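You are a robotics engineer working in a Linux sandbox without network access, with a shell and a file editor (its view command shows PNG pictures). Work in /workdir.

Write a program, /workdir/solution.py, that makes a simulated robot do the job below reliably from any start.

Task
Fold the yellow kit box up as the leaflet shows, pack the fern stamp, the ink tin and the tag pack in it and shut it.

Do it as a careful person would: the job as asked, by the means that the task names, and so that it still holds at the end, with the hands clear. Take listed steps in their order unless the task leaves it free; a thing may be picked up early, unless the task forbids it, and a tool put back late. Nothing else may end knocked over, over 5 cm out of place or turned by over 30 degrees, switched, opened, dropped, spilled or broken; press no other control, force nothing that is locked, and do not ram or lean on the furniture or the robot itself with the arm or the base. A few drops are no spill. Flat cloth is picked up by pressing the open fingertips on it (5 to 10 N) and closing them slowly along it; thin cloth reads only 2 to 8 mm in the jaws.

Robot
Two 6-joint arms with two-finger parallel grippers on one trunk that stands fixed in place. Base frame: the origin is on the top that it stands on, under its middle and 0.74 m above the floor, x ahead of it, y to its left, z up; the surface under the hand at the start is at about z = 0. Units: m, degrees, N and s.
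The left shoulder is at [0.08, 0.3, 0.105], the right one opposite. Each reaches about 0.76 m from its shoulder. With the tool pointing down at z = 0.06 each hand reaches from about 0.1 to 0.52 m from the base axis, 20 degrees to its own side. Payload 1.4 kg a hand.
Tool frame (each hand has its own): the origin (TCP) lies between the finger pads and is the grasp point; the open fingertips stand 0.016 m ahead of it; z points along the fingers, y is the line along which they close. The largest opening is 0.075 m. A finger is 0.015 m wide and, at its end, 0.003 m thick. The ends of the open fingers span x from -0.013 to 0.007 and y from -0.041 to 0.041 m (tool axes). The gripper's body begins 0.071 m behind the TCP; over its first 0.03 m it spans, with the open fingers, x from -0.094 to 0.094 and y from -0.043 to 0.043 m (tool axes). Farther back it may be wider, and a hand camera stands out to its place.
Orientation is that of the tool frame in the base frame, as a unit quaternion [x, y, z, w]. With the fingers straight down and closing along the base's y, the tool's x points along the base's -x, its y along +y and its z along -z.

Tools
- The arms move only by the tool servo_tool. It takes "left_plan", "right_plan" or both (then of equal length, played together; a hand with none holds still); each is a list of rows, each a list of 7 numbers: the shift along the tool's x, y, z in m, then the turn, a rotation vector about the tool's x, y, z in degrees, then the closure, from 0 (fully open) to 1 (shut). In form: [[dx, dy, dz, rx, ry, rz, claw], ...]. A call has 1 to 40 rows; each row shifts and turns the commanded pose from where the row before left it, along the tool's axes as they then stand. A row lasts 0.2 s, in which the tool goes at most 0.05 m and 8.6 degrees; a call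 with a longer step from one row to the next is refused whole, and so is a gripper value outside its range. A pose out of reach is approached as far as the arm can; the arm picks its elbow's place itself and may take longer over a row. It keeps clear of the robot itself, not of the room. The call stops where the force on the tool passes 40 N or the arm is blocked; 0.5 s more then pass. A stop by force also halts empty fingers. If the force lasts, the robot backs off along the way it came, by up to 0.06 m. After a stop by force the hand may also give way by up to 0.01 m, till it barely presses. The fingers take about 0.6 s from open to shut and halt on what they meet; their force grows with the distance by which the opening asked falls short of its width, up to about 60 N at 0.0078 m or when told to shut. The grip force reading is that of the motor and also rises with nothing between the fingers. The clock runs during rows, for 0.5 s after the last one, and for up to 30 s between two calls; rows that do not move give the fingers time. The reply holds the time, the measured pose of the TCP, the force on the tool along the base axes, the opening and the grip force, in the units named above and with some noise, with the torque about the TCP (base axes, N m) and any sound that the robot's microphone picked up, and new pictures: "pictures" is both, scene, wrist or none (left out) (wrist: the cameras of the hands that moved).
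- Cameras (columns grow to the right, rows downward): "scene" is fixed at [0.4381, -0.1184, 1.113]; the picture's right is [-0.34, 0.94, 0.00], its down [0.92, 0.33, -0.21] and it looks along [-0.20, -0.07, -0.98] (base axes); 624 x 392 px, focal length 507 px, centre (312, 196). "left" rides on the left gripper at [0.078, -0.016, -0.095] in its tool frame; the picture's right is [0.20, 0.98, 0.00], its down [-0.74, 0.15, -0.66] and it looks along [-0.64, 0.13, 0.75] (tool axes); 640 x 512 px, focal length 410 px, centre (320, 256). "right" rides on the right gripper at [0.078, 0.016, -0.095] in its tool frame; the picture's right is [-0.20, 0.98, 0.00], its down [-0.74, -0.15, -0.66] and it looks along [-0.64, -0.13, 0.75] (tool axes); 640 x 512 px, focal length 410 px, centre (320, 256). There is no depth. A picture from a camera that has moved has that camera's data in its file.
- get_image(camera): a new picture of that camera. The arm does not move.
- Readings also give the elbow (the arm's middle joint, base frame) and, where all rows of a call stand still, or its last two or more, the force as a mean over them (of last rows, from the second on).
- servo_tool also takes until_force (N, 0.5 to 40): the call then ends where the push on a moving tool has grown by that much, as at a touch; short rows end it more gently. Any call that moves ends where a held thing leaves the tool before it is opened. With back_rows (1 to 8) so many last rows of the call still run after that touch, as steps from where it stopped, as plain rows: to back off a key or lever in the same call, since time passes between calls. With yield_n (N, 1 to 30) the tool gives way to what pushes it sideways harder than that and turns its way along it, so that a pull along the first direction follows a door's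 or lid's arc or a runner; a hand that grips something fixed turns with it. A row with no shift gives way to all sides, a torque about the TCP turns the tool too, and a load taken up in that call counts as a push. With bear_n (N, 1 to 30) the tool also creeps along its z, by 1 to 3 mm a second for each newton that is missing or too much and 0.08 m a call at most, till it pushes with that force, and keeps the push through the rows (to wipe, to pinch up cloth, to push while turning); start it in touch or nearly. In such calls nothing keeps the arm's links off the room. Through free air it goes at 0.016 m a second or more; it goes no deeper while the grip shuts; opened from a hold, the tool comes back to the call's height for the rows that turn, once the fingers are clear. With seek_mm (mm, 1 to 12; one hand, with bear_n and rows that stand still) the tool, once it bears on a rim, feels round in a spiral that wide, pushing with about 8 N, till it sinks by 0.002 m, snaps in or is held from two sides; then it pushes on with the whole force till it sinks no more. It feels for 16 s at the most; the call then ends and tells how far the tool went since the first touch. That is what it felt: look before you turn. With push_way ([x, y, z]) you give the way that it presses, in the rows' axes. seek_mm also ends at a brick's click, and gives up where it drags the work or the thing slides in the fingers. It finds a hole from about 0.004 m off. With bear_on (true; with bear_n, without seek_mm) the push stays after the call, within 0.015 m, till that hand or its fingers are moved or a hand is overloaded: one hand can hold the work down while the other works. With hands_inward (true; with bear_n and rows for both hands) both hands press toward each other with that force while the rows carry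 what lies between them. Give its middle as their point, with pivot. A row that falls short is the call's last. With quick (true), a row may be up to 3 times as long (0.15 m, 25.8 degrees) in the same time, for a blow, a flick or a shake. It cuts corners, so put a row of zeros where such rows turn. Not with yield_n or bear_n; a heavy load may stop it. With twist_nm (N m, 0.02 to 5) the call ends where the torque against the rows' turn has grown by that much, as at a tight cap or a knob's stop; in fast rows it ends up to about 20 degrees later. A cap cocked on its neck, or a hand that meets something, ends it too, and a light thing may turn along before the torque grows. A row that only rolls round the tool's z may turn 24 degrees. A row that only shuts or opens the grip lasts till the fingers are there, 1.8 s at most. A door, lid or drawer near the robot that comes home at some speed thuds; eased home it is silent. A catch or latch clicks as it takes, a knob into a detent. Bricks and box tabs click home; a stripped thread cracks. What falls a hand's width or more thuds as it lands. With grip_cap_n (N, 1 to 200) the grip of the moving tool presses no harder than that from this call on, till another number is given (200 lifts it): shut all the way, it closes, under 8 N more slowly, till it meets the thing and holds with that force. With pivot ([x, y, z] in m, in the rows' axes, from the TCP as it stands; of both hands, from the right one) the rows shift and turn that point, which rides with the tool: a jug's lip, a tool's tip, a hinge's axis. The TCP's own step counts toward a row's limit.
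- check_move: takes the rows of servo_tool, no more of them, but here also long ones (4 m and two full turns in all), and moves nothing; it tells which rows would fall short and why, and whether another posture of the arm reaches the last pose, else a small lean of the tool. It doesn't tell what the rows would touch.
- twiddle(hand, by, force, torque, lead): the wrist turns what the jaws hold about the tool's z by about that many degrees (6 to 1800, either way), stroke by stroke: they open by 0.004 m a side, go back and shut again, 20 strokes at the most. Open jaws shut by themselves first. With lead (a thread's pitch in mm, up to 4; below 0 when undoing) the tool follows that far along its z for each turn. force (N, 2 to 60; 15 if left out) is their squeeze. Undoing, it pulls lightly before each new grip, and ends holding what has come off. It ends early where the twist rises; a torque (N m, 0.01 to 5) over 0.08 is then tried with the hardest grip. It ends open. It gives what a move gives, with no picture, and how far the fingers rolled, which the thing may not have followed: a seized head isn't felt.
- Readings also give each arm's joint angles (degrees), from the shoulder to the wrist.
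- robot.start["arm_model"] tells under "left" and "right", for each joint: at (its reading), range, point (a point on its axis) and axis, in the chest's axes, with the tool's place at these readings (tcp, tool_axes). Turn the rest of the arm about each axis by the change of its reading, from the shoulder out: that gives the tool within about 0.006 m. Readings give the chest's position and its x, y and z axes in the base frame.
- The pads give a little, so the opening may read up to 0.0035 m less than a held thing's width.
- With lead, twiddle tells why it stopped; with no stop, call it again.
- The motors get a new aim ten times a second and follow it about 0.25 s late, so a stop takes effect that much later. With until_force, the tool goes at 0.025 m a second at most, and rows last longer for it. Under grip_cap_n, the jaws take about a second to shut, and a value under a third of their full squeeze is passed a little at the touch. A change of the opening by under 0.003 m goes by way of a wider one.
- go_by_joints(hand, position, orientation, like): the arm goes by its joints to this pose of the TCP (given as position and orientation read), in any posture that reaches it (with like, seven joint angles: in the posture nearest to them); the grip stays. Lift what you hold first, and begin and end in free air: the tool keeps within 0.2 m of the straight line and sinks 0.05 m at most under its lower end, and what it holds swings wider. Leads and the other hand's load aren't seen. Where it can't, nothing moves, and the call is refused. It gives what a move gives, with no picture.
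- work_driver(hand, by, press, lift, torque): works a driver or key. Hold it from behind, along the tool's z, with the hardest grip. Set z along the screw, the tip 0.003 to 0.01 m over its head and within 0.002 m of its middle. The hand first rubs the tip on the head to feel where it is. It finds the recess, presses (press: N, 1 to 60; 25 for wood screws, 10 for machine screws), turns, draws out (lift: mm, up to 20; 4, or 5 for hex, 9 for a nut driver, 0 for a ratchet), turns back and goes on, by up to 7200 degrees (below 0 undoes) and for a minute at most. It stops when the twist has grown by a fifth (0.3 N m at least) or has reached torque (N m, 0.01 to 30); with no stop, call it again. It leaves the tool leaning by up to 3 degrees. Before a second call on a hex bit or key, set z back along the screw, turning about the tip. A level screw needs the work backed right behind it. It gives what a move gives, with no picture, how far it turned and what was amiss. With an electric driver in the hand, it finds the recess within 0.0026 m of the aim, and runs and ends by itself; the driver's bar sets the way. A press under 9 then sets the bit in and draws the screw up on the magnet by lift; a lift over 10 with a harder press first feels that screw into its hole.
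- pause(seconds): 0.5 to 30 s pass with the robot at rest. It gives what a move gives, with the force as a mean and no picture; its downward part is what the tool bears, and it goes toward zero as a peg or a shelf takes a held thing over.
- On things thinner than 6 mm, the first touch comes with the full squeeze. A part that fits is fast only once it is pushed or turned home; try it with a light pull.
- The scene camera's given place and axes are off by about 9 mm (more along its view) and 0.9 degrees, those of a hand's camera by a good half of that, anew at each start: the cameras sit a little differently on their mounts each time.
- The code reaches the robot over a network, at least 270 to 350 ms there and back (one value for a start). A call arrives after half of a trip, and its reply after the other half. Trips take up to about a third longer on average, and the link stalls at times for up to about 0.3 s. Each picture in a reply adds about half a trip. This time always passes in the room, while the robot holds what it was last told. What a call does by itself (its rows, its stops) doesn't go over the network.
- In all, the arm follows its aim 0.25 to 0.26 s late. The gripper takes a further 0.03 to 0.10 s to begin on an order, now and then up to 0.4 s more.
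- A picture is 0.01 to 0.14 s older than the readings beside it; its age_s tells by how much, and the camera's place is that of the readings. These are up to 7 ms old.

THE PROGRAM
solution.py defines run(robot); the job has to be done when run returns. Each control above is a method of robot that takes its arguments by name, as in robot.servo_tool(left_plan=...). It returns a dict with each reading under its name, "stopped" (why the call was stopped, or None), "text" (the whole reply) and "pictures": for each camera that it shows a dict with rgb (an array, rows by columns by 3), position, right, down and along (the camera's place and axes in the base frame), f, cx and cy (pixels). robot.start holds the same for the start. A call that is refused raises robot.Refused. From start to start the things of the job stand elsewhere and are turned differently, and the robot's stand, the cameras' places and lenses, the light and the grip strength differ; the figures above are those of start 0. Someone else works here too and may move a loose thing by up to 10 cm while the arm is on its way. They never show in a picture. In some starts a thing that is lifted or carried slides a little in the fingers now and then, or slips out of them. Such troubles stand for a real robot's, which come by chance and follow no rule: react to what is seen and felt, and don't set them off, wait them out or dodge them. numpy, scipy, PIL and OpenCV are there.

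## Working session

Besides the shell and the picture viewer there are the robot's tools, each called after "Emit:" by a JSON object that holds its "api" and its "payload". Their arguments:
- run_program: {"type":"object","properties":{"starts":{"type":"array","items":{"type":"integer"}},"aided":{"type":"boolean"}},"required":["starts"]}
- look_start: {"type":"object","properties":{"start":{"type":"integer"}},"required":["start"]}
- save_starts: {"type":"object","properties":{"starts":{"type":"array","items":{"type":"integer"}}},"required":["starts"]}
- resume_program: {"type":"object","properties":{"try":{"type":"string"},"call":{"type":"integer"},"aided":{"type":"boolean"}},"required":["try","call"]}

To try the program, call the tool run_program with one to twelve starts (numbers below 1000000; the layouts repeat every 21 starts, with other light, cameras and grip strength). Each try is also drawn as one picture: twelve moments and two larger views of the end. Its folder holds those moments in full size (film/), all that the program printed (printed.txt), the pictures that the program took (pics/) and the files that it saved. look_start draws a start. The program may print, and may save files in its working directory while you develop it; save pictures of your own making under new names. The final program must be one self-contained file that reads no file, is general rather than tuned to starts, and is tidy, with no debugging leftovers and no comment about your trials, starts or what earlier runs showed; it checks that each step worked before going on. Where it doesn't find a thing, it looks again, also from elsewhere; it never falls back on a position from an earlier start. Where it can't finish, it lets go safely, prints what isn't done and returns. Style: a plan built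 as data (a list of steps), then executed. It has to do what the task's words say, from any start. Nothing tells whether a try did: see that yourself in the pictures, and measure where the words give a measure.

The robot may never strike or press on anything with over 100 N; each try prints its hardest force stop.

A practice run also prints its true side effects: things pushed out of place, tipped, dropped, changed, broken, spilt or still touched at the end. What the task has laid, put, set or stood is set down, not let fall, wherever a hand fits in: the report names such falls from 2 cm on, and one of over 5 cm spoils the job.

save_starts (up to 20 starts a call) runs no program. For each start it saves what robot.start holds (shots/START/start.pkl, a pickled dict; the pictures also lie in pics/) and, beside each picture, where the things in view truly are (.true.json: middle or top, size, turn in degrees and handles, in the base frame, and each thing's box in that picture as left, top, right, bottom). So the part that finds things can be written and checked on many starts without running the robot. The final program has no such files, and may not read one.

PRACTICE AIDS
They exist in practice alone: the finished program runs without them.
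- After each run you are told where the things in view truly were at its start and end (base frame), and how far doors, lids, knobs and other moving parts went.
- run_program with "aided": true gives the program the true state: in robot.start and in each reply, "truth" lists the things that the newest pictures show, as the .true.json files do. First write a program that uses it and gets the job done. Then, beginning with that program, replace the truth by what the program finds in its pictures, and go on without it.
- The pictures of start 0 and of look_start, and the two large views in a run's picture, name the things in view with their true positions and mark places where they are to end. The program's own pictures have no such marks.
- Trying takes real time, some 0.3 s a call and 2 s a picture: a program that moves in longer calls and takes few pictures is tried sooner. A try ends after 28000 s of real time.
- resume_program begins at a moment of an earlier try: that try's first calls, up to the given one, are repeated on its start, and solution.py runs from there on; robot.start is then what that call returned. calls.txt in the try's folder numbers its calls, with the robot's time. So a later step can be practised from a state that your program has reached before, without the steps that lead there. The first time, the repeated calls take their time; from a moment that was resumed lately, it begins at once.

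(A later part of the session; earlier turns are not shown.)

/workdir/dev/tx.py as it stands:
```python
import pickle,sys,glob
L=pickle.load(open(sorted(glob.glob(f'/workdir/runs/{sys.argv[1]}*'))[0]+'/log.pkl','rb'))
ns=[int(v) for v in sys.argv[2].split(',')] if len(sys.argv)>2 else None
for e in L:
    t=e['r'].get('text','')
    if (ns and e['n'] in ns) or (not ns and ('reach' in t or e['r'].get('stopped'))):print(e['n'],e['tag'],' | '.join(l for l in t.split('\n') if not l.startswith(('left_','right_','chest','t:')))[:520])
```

Emit:
{"api": "resume_program", "payload": {"try": "077_start10", "call": 613, "aided": true}}

```text
start 10: the program ran to its end; ended at 1289 s after 43 calls; force stops 0; side effects: none; picture: runs/083_start10/film.png
truly, at the start (base frame, m): yellow kit box middle [0.278, -0.139, 0.002], turned -22.0 degrees; fern stamp middle [0.402, -0.389, 0.015], turned 90.0 degrees; yellow kit box inside top [0.279, -0.138, 0.003], turned -22.0 degrees; ink tin middle [0.314, -0.389, 0.015], turned 90.0 degrees; tag pack middle [0.226, -0.389, 0.015], turned 90.0 degrees; yellow t-shirt middle [0.3, 0.284, 0.032], its own corners (two of the hem, then the upper outer ends) [[0.332, 0.262, 0.001], [0.332, 0.282, 0.003], [0.284, 0.374, 0.001], [0.364, 0.222, 0.006]], the middle of its top edge [0.189, 0.25, 0.004], 21% lying open; yellow kit box right front ear middle [0.342, -0.276, 0.002], turned to -0.0 degrees (shut 90.0, open 0.0); yellow kit box right side middle [0.381, -0.181, 0.002], turned to 0.0 degrees (shut 90.0, open 0.0); goods board middle [0.314, -0.389, 0.003], turned 90.0 degrees; yellow kit box lid flap middle [0.387, 0.126, 0.002], turned to 0.0 degrees (shut 90.0, open 0.0); yellow kit box front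 wall middle [0.24, -0.233, 0.002], turned to -0.0 degrees (shut 90.0, open 0.0); yellow kit box wall top middle [0.23, -0.258, 0.002], turned to -0.0 degrees (shut 90.0, open 0.0); yellow kit box inner wall middle [0.22, -0.283, 0.002], turned to 0.0 degrees (shut 90.0, open 0.0); yellow kit box right back ear middle [0.419, -0.088, 0.002], turned to 0.0 degrees (shut 90.0, open 0.0); orange t-shirt middle [0.325, -0.544, 0.032], its own corners (two of the hem, then the upper outer ends) [[0.293, -0.522, 0.001], [0.293, -0.542, 0.003], [0.341, -0.634, 0.001], [0.261, -0.482, 0.006]], the middle of its top edge [0.436, -0.51, 0.004], 21% lying open; yellow kit box left lid wing middle [0.261, 0.083, 0.002], turned to 0.0 degrees (shut 90.0, open 0.0)
truly, at the end (base frame, m): yellow kit box middle [0.227, -0.049, 0.002], turned -88.0 degrees; fern stamp middle [0.231, -0.01, 0.012], turned 92.0 degrees; yellow kit box inside top [0.228, -0.049, 0.003], turned -88.0 degrees; ink tin middle [0.261, -0.08, 0.012], turned 92.0 degrees; tag pack middle [0.204, -0.081, 0.012], turned 91.0 degrees; yellow kit box right lid wing middle [0.236, -0.132, 0.08], turned to 88.1 degrees (shut 90.0, open 0.0); yellow kit box lid flap middle [0.18, -0.051, 0.119], turned to 96.6 degrees (shut 90.0, open 0.0); yellow kit box left lid wing middle [0.229, 0.034, 0.08], turned to 87.3 degrees (shut 90.0, open 0.0); yellow kit box right side middle [0.23, -0.136, 0.026], turned to 90.3 degrees (shut 90.0, open 0.0); yellow kit box right front ear middle [0.156, -0.11, 0.025], turned to 89.6 degrees (shut 90.0, open 0.0); yellow kit box lid middle [0.246, -0.049, 0.093], turned to 53.3 degrees (shut 90.0, open 0.0); yellow kit box wall top middle [0.153, -0.052, 0.049], turned to 92.7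 degrees (shut 90.0, open 0.0); yellow kit box left side middle [0.223, 0.037, 0.026], turned to 89.5 degrees (shut 90.0, open 0.0); yellow kit box inner wall middle [0.157, -0.052, 0.026], turned to 86.4 degrees (shut 90.0, open 0.0); yellow kit box front wall middle [0.15, -0.053, 0.026], turned to 89.4 degrees (shut 90.0, open 0.0); yellow t-shirt middle [0.3, 0.284, 0.032], its own corners (two of the hem, then the upper outer ends) [[0.332, 0.262, 0.001], [0.332, 0.282, 0.003], [0.284, 0.374, 0.001], [0.364, 0.222, 0.006]], the middle of its top edge [0.189, 0.25, 0.004], 21% lying open
truly, parts that move: yellow kit box right front ear turns from 90 (shut) to 0 (open) degrees: -0 at the start, -0 to 89.6 on the way, 89.6 at the end; yellow kit box right side turns from 90 (shut) to 0 (open) degrees: 0 at the start, 0 to 90.3 on the way, 90.3 at the end; yellow kit box lid flap turns from 90 (shut) to 0 (open) degrees: 0 at the start, 0 to 96.7 on the way, 96.6 at the end; yellow kit box front wall turns from 90 (shut) to 0 (open) degrees: -0 at the start, -0 to 89.4 on the way, 89.4 at the end; yellow kit box wall top turns from 90 (shut) to 0 (open) degrees: -0 at the start, -0 to 92.8 on the way, 92.7 at the end; yellow kit box inner wall turns from 90 (shut) to 0 (open) degrees: 0 at the start, 0 to 86.4 on the way, 86.4 at the end; yellow kit box right back ear turns from 90 (shut) to 0 (open) degrees: 0 at the start, 0 to 88.6 on the way, 88.6 at the end; yellow kit box left lid wing turns from 90 (shut) to 0 (open) degrees: 0 at the start, 0 to 93.8 on the way, 87.3 at the end
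```

```bash
cd /workdir; ./o 9 | cut -c1-130 | head -70; for s in 5 8; do sed -n '/== .*free the/,$p' runs/075_start$s/out.txt | sed -E 's/ (stamp|tin|pack|board)=[-0-9,]*//g' | cut -c1-150 | head -24; python3 dev/tx.py 075_start$s | cut -c1-300; done
```

```text
runs/083_start10
#630 |-85,143,138 r,d 103,-12 lag -1,5,0 |82,146,140 r,d 106,-14 lag 1,-3,-2 box 261,-52,-88 BW=66 L=4 LLW=93 RLW=95
#632 |-85,121,147 r,d 103,-12 lag -1,2,-5 |83,123,150 r,d 107,-14 lag -0,-6,-7 box 261,-52,-88 BW=72 L=8 LLW=92 RLW=95
#634 |-85,93,152 r,d 103,18 lag -2,-1,-10 |84,95,155 r,d 106,17 lag -1,-8,-13 box 261,-51,-88 BW=72 L=6 LLW=91 RLW=96
#636 |-85,59,148 r,d 99,-10 lag -3,-3,-11 |84,60,150 r,d 101,-11 lag -2,-9,-12 box 261,-51,-88 BW=90 L=15 LLW=90 RLW=98
#638 |-85,35,138 r,d 96,-9 lag 0,0,-7 |85,32,136 r,d 96,-6 lag -0,-5,-5 box 248,-48,-87 BW=91 L=30 LLW=89 RLW=99
#640 |-85,22,129 r,d 95,-8 lag 0,1,-8 |84,16,123 r,d 94,0 lag -0,-1,-2 box 235,-48,-87 BW=90 L=39 LLW=88 RLW=101
#642 |-86,12,121 r,d 95,-7 lag -2,-1,-13 |81,7,112 r,d 92,4 lag 0,-1,-3 box 227,-50,-88 BW=90 L=45 LLW=86 RLW=106
#644 |-86,5,113 r,d 94,-7 lag -3,-5,-18 |81,-5,97 r,d 93,11 lag 0,0,-3 box 227,-50,-88 BW=90 L=53 LLW=87 RLW=105
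#645 tuck_wings t1276  RLW=104  
#647 |-88,7,111 r,d 92,-8 lag -2,-5,-15 |88,-2,97 r,d 91,9 lag -5,-2,-1 box 227,-50,-88 BW=90 L=54 LLW=87 RLW=88
#649 |-132,2,108 r,d 94,-2 lag -6,1,-12 |131,-3,102 r,d 95,6 lag 1,-2,-7 box 227,-49,-88 BW=90 L=53 LLW=87 RLW=88
#651 |-144,53,113 r,d 56,-36 lag -2,-1,-6 |144,46,109 r,d 60,-29 lag -0,-3,-2 box 227,-49,-88 BW=90 L=53 LLW=87 RLW=88
#655 inspect t0  stamp=231,-10,12,92,0 tin=261,-80,12,92,0 pack=204,-81,12,91,0  
   @656 see3 0.89 -2.0,-5.3,0.2 BW~87(90) L~57(53) LLW~85 RLW~87
== @656 end t=1287.3
== @58 free the flap from the cloth [5m]
   @61 see1 0.85 3.6,-7.2,-1.2 RBE~-33
#64 take_wall t131 rF-2,-1,0 w2  box=261,4,2,-28,0  
#65 slide t134 rF2,1,0 w2  box=236,-45,2,-27,0 t-shirt=297,324,31,0,0  
   @71 see3 0.88 2.6,-4.7,-1.4 BW~-1 L~3(1) RS~91
   @77 see1 0.80 2.6,-4.2,-1.3
#82 take_wall t170 rF0,0,0 w2  box=238,-44,2,-27,0  
#83 tug t176 lF-1,0,14 w9  LF=-2 t-shirt=299,319,19,0,0  
#84 tug t178 lF0,-7,0 w9 rF-3,6,0 w2  box=347,-9,58,-13,15 BW=-2 L=-2 RS=72 t-shirt=312,349,42,0,0  
#85 tug t180 rF0,14,0 w2  box=351,-33,58,-14,12 BW=-1 LF=-3 RS=73 t-shirt=315,339,42,0,0  
#86 tug t181 rF-4,21,0 w2  box=355,-68,52,-16,17 LF=-5 RS=69 t-shirt=324,319,43,0,0  
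#87 tug t183 rF-5,25,0 w2  box=359,-110,52,-16,17 BW=-3 FW=1 LF=-3 t-shirt=333,302,45,0,0  
#88 tug t184 rF-5,30,1 w2  box=362,-134,56,-18,19 FW=3 IW=1 WT=1 t-shirt=342,281,47,0,0  
#89 tug t188 rF0,-3,-1 w2  box=322,81,172,-23,40 BW=-5 FW=1 L=-99 LF=0 RS=56 t-shirt=343,283,41,0,0  
free the flap from the cloth: the left arm cannot go where it should
#91 let_go t190 lF1,2,1 w75  box=317,84,170,-24,40 BW=-8 L=-100 RS=54 t-shirt=343,282,36,0,0  
#92 let_go t192 rF1,-1,-2 w2  box=284,127,319,-33,54 BW=-14 L=-122 RS=32 t-shirt=328,266,72,0,0  
#93 let_go t194 rF2,0,-1 w16  box=566,-63,-47,-86,83 BW=-2 LLW=-1 L=-49 t-shirt=398,252,9,0,0  
#94 let_go t195 rF0,1,0 w16  box=435,342,-674,163,23  
#98 stand_back t203 lF0,0,-1 w0 rF0,0,0 w0   
   @102 see3 0.01 -86.0,-40.6,-176.3 L~1(-49) RS~91(32)
   @102 see3 0.02 3.0,54.0,162.7 L~1(-49) RS~91(32)
   @102 see3 0.03 60.0,162.0,132.7 L~1(-49) RS~91(32)
   @102 see3 0.06 -135.0,-123.0,123.7 L~1(-49) RS~91(32)
90 tug left hand out of reach, approached as far as the arm can: row 1 (row 1: joint 6 at its end (1 is at the shoulder); short by 0.024 m and 5.0 degrees) | left joints allow a turn about the tool's z of: [0.0, -250.0]
91 let_go left hand out of reach, approached as far as the arm can: row 1 (row 1: joint 6 at its end (1 is at the shoulder); short by 0.025 m and 6.0 degrees) | left joints allow a turn about the tool's z of: [0.0, -250.0]
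95 let_go left hand out of reach, approached as far as the arm can: row 1 (row 1: joint 6 at its end (1 is at the shoulder); short by 0.032 m and 9.0 degrees) | left joints allow a turn about the tool's z of: [0.0, -250.0]
97 let_go left hand out of reach, approached as far as the arm can: row 1 (row 1: joint 6 at its end (1 is at the shoulder); short by 0.034 m and 8.0 degrees) | left joints allow a turn about the tool's z of: [0.0, -250.0]
== @49 free the flap from the cloth [3m]
   @52 see1 0.83 -3.6,-1.1,-0.0
#54 take_wall t118 rF1,2,0 w2  box=204,-106,2,-2,0 RS=90  
#55 slide t121 rF0,0,0 w2  box=240,-162,5,4,1 BW=0 t-shirt=252,222,31,0,0  
#56 slide t125 rF0,-1,-1 w44  box=240,-162,2,4,0 BW=1 RS=87  
   @61 see3 0.89 -4.0,-1.0,-0.8 BW~-1 L~2 RS~88
   @67 see1 0.86 -4.0,0.1,-0.5
#69 take_wall t153 rF2,0,2 w2  box=243,-162,2,4,0 RS=90  
#70 tug t164 lF-3,0,14 w8  L=1 t-shirt=253,215,22,0,0  
#71 tug t166 lF2,-8,0 w8 rF-3,6,-1 w2  box=254,-96,46,6,16 BW=-3 L=-2 LF=-1 RS=68 t-shirt=251,262,44,0,0  
#72 tug t168 rF-2,12,0 w2  box=268,-120,46,5,16 L=-1 LF=0 RS=70 t-shirt=256,253,44,0,0  
#73 tug t169 rF-4,17,0 w2  box=283,-148,45,4,16 BW=-1 LF=-1 t-shirt=265,240,45,0,0  
#74 tug t171 rF-6,22,1 w2  box=296,-179,48,4,17 t-shirt=278,221,48,0,0  
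#75 tug t172 rF-5,30,2 w2  box=306,-203,51,3,17 BW=-4 FW=2 L=-2 RS=72 t-shirt=294,200,52,0,0  
#76 tug t174 rF-1,3,0 w2  box=310,-213,65,0,21 BW=-7 FW=2 IW=1 L=-5 RS=75 WT=1 t-shirt=318,163,58,0,0  stopped in row 3 (right hand): the arm was bloc
#77 tug t177 rF0,-2,-1 w2  box=267,-152,26,4,9 BW=4 FW=-1 L=3 RS=77 t-shirt=307,182,48,0,0  
#78 tug t181 lF0,0,-1 w75  box=262,-144,28,5,9 BW=-1 t-shirt=285,201,32,0,0  
free the flap from the cloth: the left arm cannot go where it should
#81 let_go t184 rF0,0,1 w2  box=270,-167,14,8,5 BW=2 RS=81 t-shirt=285,193,29,0,0  
#82 let_go t186 rF0,0,1 w16  box=270,-166,4,8,1 FW=1  
#87 stand_back t194 lF0,1,-2 w0 rF0,0,1 w0  L=2  
   @91 see3 0.77 -3.8,-4.0,-1.1
#92 free_flap t201 lF-1,0,-2 w0   
   @95 see1 0.85 -2.1,-4.1,-0.1
76 tug right joints allow a turn about the tool's z of: [220.0, -20.0] | stops so far: 1 | stopped in row 3 (right hand): the arm was blocked; the commanded pose is now the measured one
78 tug left hand out of reach, approached as far as the arm can: row 13 (row 13: joint 4 at its end (1 is at the shoulder); short by 0.005 m and 0.0 degrees) | left joints allow a turn about the tool's z of: [0.0, -180.0] | stops so far: 1
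79 tug left hand out of reach, approached as far as the arm can: row 1 (row 1: joint 4 at its end (1 is at the shoulder); short by 0.022 m and 3.0 degrees) | left joints allow a turn about the tool's z of: [0.0, -180.0] | stops so far: 1
80 let_go left hand out of reach, approached as far as the arm can: row 1 (row 1: joint 4 at its end (1 is at the shoulder); short by 0.021 m and 5.0 degrees) | left joints allow a turn about the tool's z of: [0.0, -180.0] | stops so far: 1
83 let_go left hand out of reach, approached as far as the arm can: row 1 (row 1: joint 4 at its end (1 is at the shoulder); short by 0.019 m and 5.0 degrees) | left joints allow a turn about the tool's z of: [0.0, -180.0] | stops so far: 1
85 let_go left hand out of reach, approached as far as the arm can: row 1 (row 1: joint 4 at its end (1 is at the shoulder); short by 0.019 m and 5.0 degrees) | left joints allow a turn about the tool's z of: [0.0, -180.0] | stops so far: 1
108 tug right hand out of reach, approached as far as the arm can: row 2 (row 2: joint 4 at its end (1 is at the shoulder); short by 0.008 m and 1.0 degrees) | right joints allow a turn about the tool's z of: [30.0, -10.0] | stops so far: 1
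114 stand_back right hand out of reach, approached as far as the arm can: row 9 (row 9: joint 4 at its end (1 is at the shoulder); short by 0.019 m and 6.0 degrees) | left joints allow a turn about the tool's z of: [110.0, -130.0] | right joints allow a turn about the tool's z of: [40.0, -40.0] | st
116 let_go right hand out of reach, approached as far as the arm can: row 1 (row 1: joint 4 at its end (1 is at the shoulder); short by 0.011 m and 5.0 degrees) | right joints allow a turn about the tool's z of: [40.0, -40.0] | stops so far: 1
118 let_go right hand out of reach, approached as far as the arm can: row 1 (row 1: joint 4 at its end (1 is at the shoulder); short by 0.012 m and 6.0 degrees) | right joints allow a turn about the tool's z of: [40.0, -40.0] | stops so far: 1
120 stand_back right hand out of reach, approached as far as the arm can: row 2 (row 2: joint 4 at its end (1 is at the shoulder); short by 0.01 m and 3.0 degrees) | left joints allow a turn about the tool's z of: [120.0, -120.0] | right joints allow a turn about the tool's z of: [30.0, -40.0] | sto
121 stand_back right hand out of reach, approached as far as the arm can: row 1 (row 1: joint 4 at its end (1 is at the shoulder); short by 0.007 m and 3.0 degrees) | left joints allow a turn about the tool's z of: [120.0, -120.0] | right joints allow a turn about the tool's z of: [20.0, -50.0] | st
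122 stand_back right hand out of reach, approached as far as the arm can: row 1 (row 1: joint 4 at its end (1 is at the shoulder); short by 0.009 m and 3.0 degrees) | left joints allow a turn about the tool's z of: [130.0, -120.0] | right joints allow a turn about the tool's z of: [20.0, -50.0] | st
123 stand_back right hand out of reach, approached as far as the arm can: row 1 (row 1: joint 4 at its end (1 is at the shoulder); short by 0.011 m and 3.0 degrees) | left joints allow a turn about the tool's z of: [130.0, -110.0] | right joints allow a turn about the tool's z of: [10.0, -60.0] | st
124 stand_aside right hand out of reach, approached as far as the arm can: row 1 (row 1: joint 4 at its end (1 is at the shoulder); short by 0.006 m and 3.0 degrees) | left joints allow a turn about the tool's z of: [140.0, -110.0] | right joints allow a turn about the tool's z of: [10.0, -70.0] | s
125 stand_aside right hand out of reach, approached as far as the arm can: row 1 (row 1: joint 4 at its end (1 is at the shoulder); short by 0.007 m and 3.0 degrees) | left joints allow a turn about the tool's z of: [140.0, -110.0] | right joints allow a turn about the tool's z of: [10.0, -80.0] | s
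126 stand_aside right hand out of reach, approached as far as the arm can: row 1 (row 1: joint 4 at its end (1 is at the shoulder); short by 0.007 m and 3.0 degrees) | left joints allow a turn about the tool's z of: [140.0, -100.0] | right joints allow a turn about the tool's z of: [10.0, -80.0] | s
127 stand_aside right hand out of reach, approached as far as the arm can: row 1 (row 1: joint 4 at its end (1 is at the shoulder); short by 0.007 m and 3.0 degrees) | left joints allow a turn about the tool's z of: [140.0, -110.0] | right joints allow a turn about the tool's z of: [10.0, -80.0] | s
```

```bash
cd /workdir; wc -l src/*.py; cat src/a_head.py
```

```text
  344 src/a_head.py
  134 src/b_model.py
  413 src/c_vision.py
  366 src/d_job.py
  278 src/e_fold.py
  138 src/f_lid.py
  206 src/g_goods.py
   84 src/z_plan.py
 1963 total
"""Fold the kit box, pack the three goods into it and shut it.

Lengths are in mm, angles in degrees and forces in N.  The box frame lies in the
middle of the box's base, with x toward its right side, y toward the lid and z up.
"""
import re
from contextlib import suppress
from typing import NamedTuple

import cv2
import numpy as np
from scipy.spatial.transform import Rotation

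X, Y, Z = np.eye(3)
ZERO = np.zeros(3)
HANDS = ("left", "right")
SIDE = {"left": 1, "right": -1}
OTHER = {"left": "right", "right": "left"}


class Failure(Exception):
    """A step cannot be carried out."""


# ---------------------------------------------------------------- geometry

def sin(angle):
    return np.sin(np.radians(angle))


def cos(angle):
    return np.cos(np.radians(angle))


def atan2(y, x):
    return np.degrees(np.arctan2(y, x))


def wrap(angle, period=360):
    return (angle + period / 2) % period - period / 2


def vec(*values):
    return np.array(values, float)


def unit(v):
    return np.asarray(v, float) / np.linalg.norm(v)


def rot_x(angle):
    c, s = cos(angle), sin(angle)
    return np.array([[1, 0, 0], [0, c, -s], [0, s, c]])


def rot_y(angle):
    c, s = cos(angle), sin(angle)
    return np.array([[c, 0, s], [0, 1, 0], [-s, 0, c]])


def rot_z(angle):
    c, s = cos(angle), sin(angle)
    return np.array([[c, -s, 0], [s, c, 0], [0, 0, 1]])


def turn(rotvec):
    return Rotation.from_rotvec(np.radians(rotvec)).as_matrix()


def rotvec_of(matrix):
    return np.degrees(Rotation.from_matrix(matrix).as_rotvec())


def frame(z, x):
    """Axes with the given z and with x as near to the given one as can be."""
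    z = unit(z)
    x = unit(np.asarray(x, float) - z * (z @ x))
    return np.column_stack([x, np.cross(z, x), z])


def orthonormal(matrix):
    u, _, v = np.linalg.svd(matrix)
    return u @ v


# ---------------------------------------------------------------- the arms

JOINT_RANGE = np.array([[-148, 173], [-88, 118], [2, 175], [-88, 88], [2, 178], [-118, 118]], float)
JOINT_STIFFNESS = vec(63, 85, 80, 11, 11, 10) * 1000    # N mm / rad
JOINT_FRICTION = vec(.17, .48, .38, .17, .26, .26)      # how far a joint trails its command
UPPER_ARM, FOREARM, WRIST = vec(0, 0, 264), vec(245, 0, 60), vec(74, 0, 0)
WRIST_TO_TCP = vec(44, 0, 166.3)                        # tool axes
MOST_GIVE = 112                                         # an arm this far behind its command is not yet blocked
FINGERTIP = 16
OPEN = 75


def arm_base(hand):
    return vec(60, 300 * SIDE[hand], 105)


def arm_links(hand, q):
    """Shoulder, elbow, both wrist points and TCP, and the tool's axes."""
    side = SIDE[hand]
    axes = rot_z(-side * q[0])
    points = [arm_base(hand) + 20 * axes[:, 0]]
    for pitch, link in ((q[1], UPPER_ARM), (q[2] - 90, FOREARM), (q[3], WRIST)):
        axes = axes @ rot_y(pitch)
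        points.append(points[-1] + axes @ link)
    axes = axes @ rot_z(side * (q[4] - 90)) @ rot_x(-side * q[5]) @ rot_y(90)
    return points + [points[-1] + axes @ WRIST_TO_TCP], axes


def forward(hand, q):
    points, axes = arm_links(hand, q)
    return points[-1], axes


def inverse(hand, tcp, axes):
    """Joint angles for a pose, and their margin to the limits (below 0: out of reach)."""
    side = SIDE[hand]
    wrist = tcp - axes @ WRIST_TO_TCP - arm_base(hand)
    azimuth = atan2(wrist[1], wrist[0])
    local = rot_z(-azimuth) @ axes @ rot_y(-90)
    pitch = atan2(-local[2, 0], local[0, 0])
    yaw = np.degrees(np.arcsin(np.clip(local[1, 0], -1, 1)))
    rest = rot_z(-yaw) @ rot_y(-pitch) @ local
    out = np.hypot(*wrist[:2]) - 20 - WRIST[0] * cos(pitch)
    up = wrist[2] + WRIST[0] * sin(pitch)
    a, b = UPPER_ARM[2], np.linalg.norm(FOREARM)
    stretch = (out * out + up * up - a * a - b * b) / (2 * a * b)
    bend = np.degrees(np.arccos(np.clip(stretch, -1, 1)))
    shoulder = atan2(out, up) - atan2(b * sin(bend), a + b * cos(bend))
    elbow = bend + atan2(FOREARM[2], FOREARM[0])
    q = vec(-side * azimuth, shoulder, elbow, pitch - shoulder - elbow + 90,
            90 + side * yaw, -side * atan2(rest[2, 1], rest[1, 1]))
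    return q, min((q - JOINT_RANGE[:, 0]).min(), (JOINT_RANGE[:, 1] - q).min(), (.97 - stretch) * 100)


def jacobian(hand, q, offset):
    """Shift of a point of the tool per radian of each joint."""
    def place(angles):
        tcp, axes = forward(hand, angles)
        return tcp + axes @ offset
    here = place(q)
    return np.column_stack([(place(q + .01 * d) - here) / np.radians(.01) for d in np.eye(6)])


def read_pose(reply, hand):
    return (np.array(reply[hand + "_position"]) * 1000,
            Rotation.from_quat(reply[hand + "_orientation"]).as_matrix())


def read_joints(reply, hand):
    return inverse(hand, *read_pose(reply, hand))[0]


class Aim(NamedTuple):
    """Where a hand is meant to be and how hard it is meant to push."""
    point: np.ndarray           # a fingertip, or the middle between the two
    axes: np.ndarray
    opening: float = 0
    finger: float = 0           # the fingertip at point: 1 or -1 along the tool's y
    force: np.ndarray = ZERO
    squeeze: bool = False       # the jaws are told to shut, whatever their opening

    @property
    def offset(self):
        return vec(0, self.finger * self.opening / 2, FINGERTIP)

    @property
    def tcp(self):
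        return self.point - self.axes @ self.offset

    def but(self, shift=ZERO, **changes):
        return self._replace(point=self.point + shift, **changes)

    def joints(self, hand):
        """The joint angles to ask for, so that the soft arm gives the force at the point."""
        aim = self
        hinge = unit(np.cross(Z, arm_base(hand) - self.point))
        for _ in range(10):     # where the wrist falls short, the hand rolls back or leans toward its shoulder
            q, margin = inverse(hand, aim.tcp, aim.axes)
            if margin > 2:
                break
            axis = SIDE[hand] * np.sign(q[5]) * aim.axes[:, 2] if abs(q[5]) > JOINT_RANGE[5, 1] - 2 else hinge
            aim = aim.but(axes=turn(axis * min(6, 2.5 - margin)) @ aim.axes)
        else:
            raise Failure(f"the {hand} hand cannot reach {self.point.round()}")
        if self.force.any():
            q = q + np.degrees(jacobian(hand, q, self.offset).T @ self.force / JOINT_STIFFNESS)
        return q

    def toward(self, goal, share):
        start = self.tcp + self.axes @ self._replace(finger=goal.finger).offset
        return goal._replace(
            point=start + (goal.point - start) * share,
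            axes=self.axes @ turn(rotvec_of(self.axes.T @ goal.axes) * share),
            opening=self.opening + (goal.opening - self.opening) * share,
            force=self.force + (goal.force - self.force) * share)


class Arms:
    """Moves the hands, making up for joint offsets, sag and friction."""

    def __init__(self, robot):
        self.robot = robot
        self.reply = robot.start
        self.offsets = {hand: np.zeros(6) for hand in HANDS}    # true minus read angles
        self.jaws = {hand: OPEN for hand in HANDS}
        self.command = {hand: read_pose(self.reply, hand) for hand in HANDS}
        self.aim, self.joints, self.sag, self.heading = {}, {}, {}, {}
        self.heard = ""
        for hand in HANDS:
            self.rest(hand)

    def true_joints(self, hand):
        return read_joints(self.reply, hand) + self.offsets[hand]

    def opening(self, hand):
        return self.reply[hand + "_width"] * 1000

    def force(self, hand):
        return np.array(self.reply[hand + "_contact_force"])

    def actual(self, hand):
        """Where the point that was last aimed has got to."""
        tcp, axes = forward(hand, self.true_joints(hand))
        return tcp + axes @ self.aim[hand].offset

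    def rest(self, hand):
        """Take the pose that the hand has as its aim."""
        self.joints[hand] = inverse(hand, *self.command[hand])[0] + self.offsets[hand]
        self.sag[hand] = self.heading[hand] = np.zeros(6)
        tcp, axes = forward(hand, self.true_joints(hand))
        self.aim[hand] = Aim(tcp + FINGERTIP * axes[:, 2], axes, self.jaws[hand])

    def move(self, paths, step=25, **options):
        """Lead the hands along straight lines through their aims, in step with each other."""
        paths = {hand: [path] if isinstance(path, Aim) else path for hand, path in paths.items()}
        rows = {hand: [] for hand in paths}
        last = {hand: self.aim[hand] for hand in paths}
        for i in range(max(map(len, paths.values()))):
            goals = {hand: path[min(i, len(path) - 1)] for hand, path in paths.items()}
            count = max(max(self._row_count(hand, last[hand].joints(hand), goal.joints(hand), step),
                            int(abs(goal.opening - last[hand].opening) * 2 / step))
                        for hand, goal in goals.items())
            for hand, goal in goals.items():
                for k in range(1, count + 1):
                    aim = last[hand].toward(goal, k / count)
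                    rows[hand].append((aim.joints(hand), 0 if aim.squeeze else aim.opening))
            last = goals
        self._play(rows, last, options)

    def swing(self, goals):
        """Take the hands through free air to their aims by turning the joints evenly."""
        ends = {hand: goal.joints(hand) for hand, goal in goals.items()}
        count = 1
        while True:
            ways = {hand: np.linspace(self.joints[hand], end, count + 1) for hand, end in ends.items()}
            if all(self._row_count(hand, a, b, 35) == 1
                   for hand, way in ways.items() for a, b in zip(way, way[1:])):
                break
            count += 1 + count // 6
        self._play({hand: [(q, 0 if goal.squeeze else goal.opening) for q in ways[hand][1:]]
                    for hand, goal in goals.items()}, goals, {})

    def settle(self, hands, within=1.5):
        """In free air, work off what the hands lack to their aims."""
        for _ in range(3):
            off = [h for h in hands if np.linalg.norm(self.actual(h) - self.aim[h].point) > within]
            if not off:
                return
            for hand in off:
                asked = inverse(hand, *self.command[hand])[0] - JOINT_FRICTION * self.heading[hand]
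                self.sag[hand] = np.clip(asked - read_joints(self.reply, hand), -2.5, 2.5)
            self.move({hand: self.aim[hand] for hand in off})

    def fits(self, hand, aim):
        """Whether the robot's own body leaves the hand room at an aim."""
        tcp, axes = self.command[hand]
        row = [*(axes.T @ (aim.tcp - tcp) / 1000).tolist(), *rotvec_of(axes.T @ aim.axes).tolist(), 0.]
        return "no clear posture" not in self.robot.check_move(**{hand + "_plan": [row]})["text"]

    def wait(self, seconds):
        self._receive(self.robot.pause(seconds=seconds))

    @staticmethod
    def _row_count(hand, start, end, step):
        (p, a), (q, b) = forward(hand, start), forward(hand, end)
        return int(max(np.linalg.norm(q - p) / step, np.linalg.norm(rotvec_of(a.T @ b)) / min(7, step / 2))) + 1

    def _row(self, hand, q, jaws):
        self.heading[hand] = np.clip(self.heading[hand] + (q - self.joints[hand]) / .25, -1, 1)
        self.joints[hand] = q
        q = q - self.offsets[hand] + self.sag[hand] + JOINT_FRICTION * self.heading[hand]
        goal, goal_axes = forward(hand, np.clip(q, JOINT_RANGE[:, 0] + .5, JOINT_RANGE[:, 1] - .5))
        tcp, axes = self.command[hand]
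        shift, twist = axes.T @ (goal - tcp), rotvec_of(axes.T @ goal_axes)
        scale = 1 / max(1, np.linalg.norm(shift) / 49, np.linalg.norm(twist) / 8.5)
        self.command[hand] = tcp + axes @ shift * scale, axes @ turn(twist * scale)
        if abs(jaws - self.jaws[hand]) > 3.2 or jaws in (0, OPEN):   # smaller changes open the jaws first
            self.jaws[hand] = jaws
        return [*(shift * scale / 1000).tolist(), *(twist * scale).tolist(),
                float(np.clip(1 - self.jaws[hand] / OPEN, 0, 1))]

    def _play(self, rows, goals, options):
        self.aim.update(goals)
        while count := len(next(iter(rows.values()))):
            played = self._call({hand: way[:40] for hand, way in rows.items()}, options)
            if stop := self.reply["stopped"]:
                self.command = {hand: read_pose(self.reply, hand) for hand in HANDS}
                slipped = re.search(r"row (\d+).*left the tool", stop)
                if not slipped:
                    raise Failure(stop)
                played = min(int(slipped[1]), max(1, count - 3))
                for hand in HANDS:      # card that gives way in the jaws halts both arms
                    rows.setdefault(hand, [(self.joints[hand], self.jaws[hand])] * count)
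            rows = {hand: way[played:] for hand, way in rows.items()}

    def _call(self, rows, options):
        """Play the rows up to the first that falls short; gives how many were played."""
        plans, commands = {}, {hand: [self.command[hand]] for hand in rows}
        for hand, way in rows.items():
            for row in way:
                plans.setdefault(hand + "_plan", []).append(self._row(hand, *row))
                commands[hand].append(self.command[hand])
        self._receive(self.robot.servo_tool(**plans, **options))
        short = re.search(r"(\w+) hand out of reach.*row (\d+).*short by ([\d.]+) m and ([\d.]+)", self.reply["text"])
        if not short:
            return 40
        hand, played, lack = short[1], int(short[2]), float(short[3]) * 1000
        self.command.update({hand: commands[hand][played] for hand in rows})
        before, asked = (Aim(tcp + FINGERTIP * axes[:, 2], axes) for tcp, axes in commands[hand][played - 1:played + 1])
        reached = asked.toward(before, min(1, lack / max(1, np.linalg.norm(asked.tcp - before.tcp))))
        self.command[hand] = reached.tcp, reached.axes
        if lack > 10 or float(short[4]) > 5:
            raise Failure(f"the {hand} arm cannot go where it should")
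        return played

    def _receive(self, reply):
        self.reply = reply
        self.heard += reply["text"]
```

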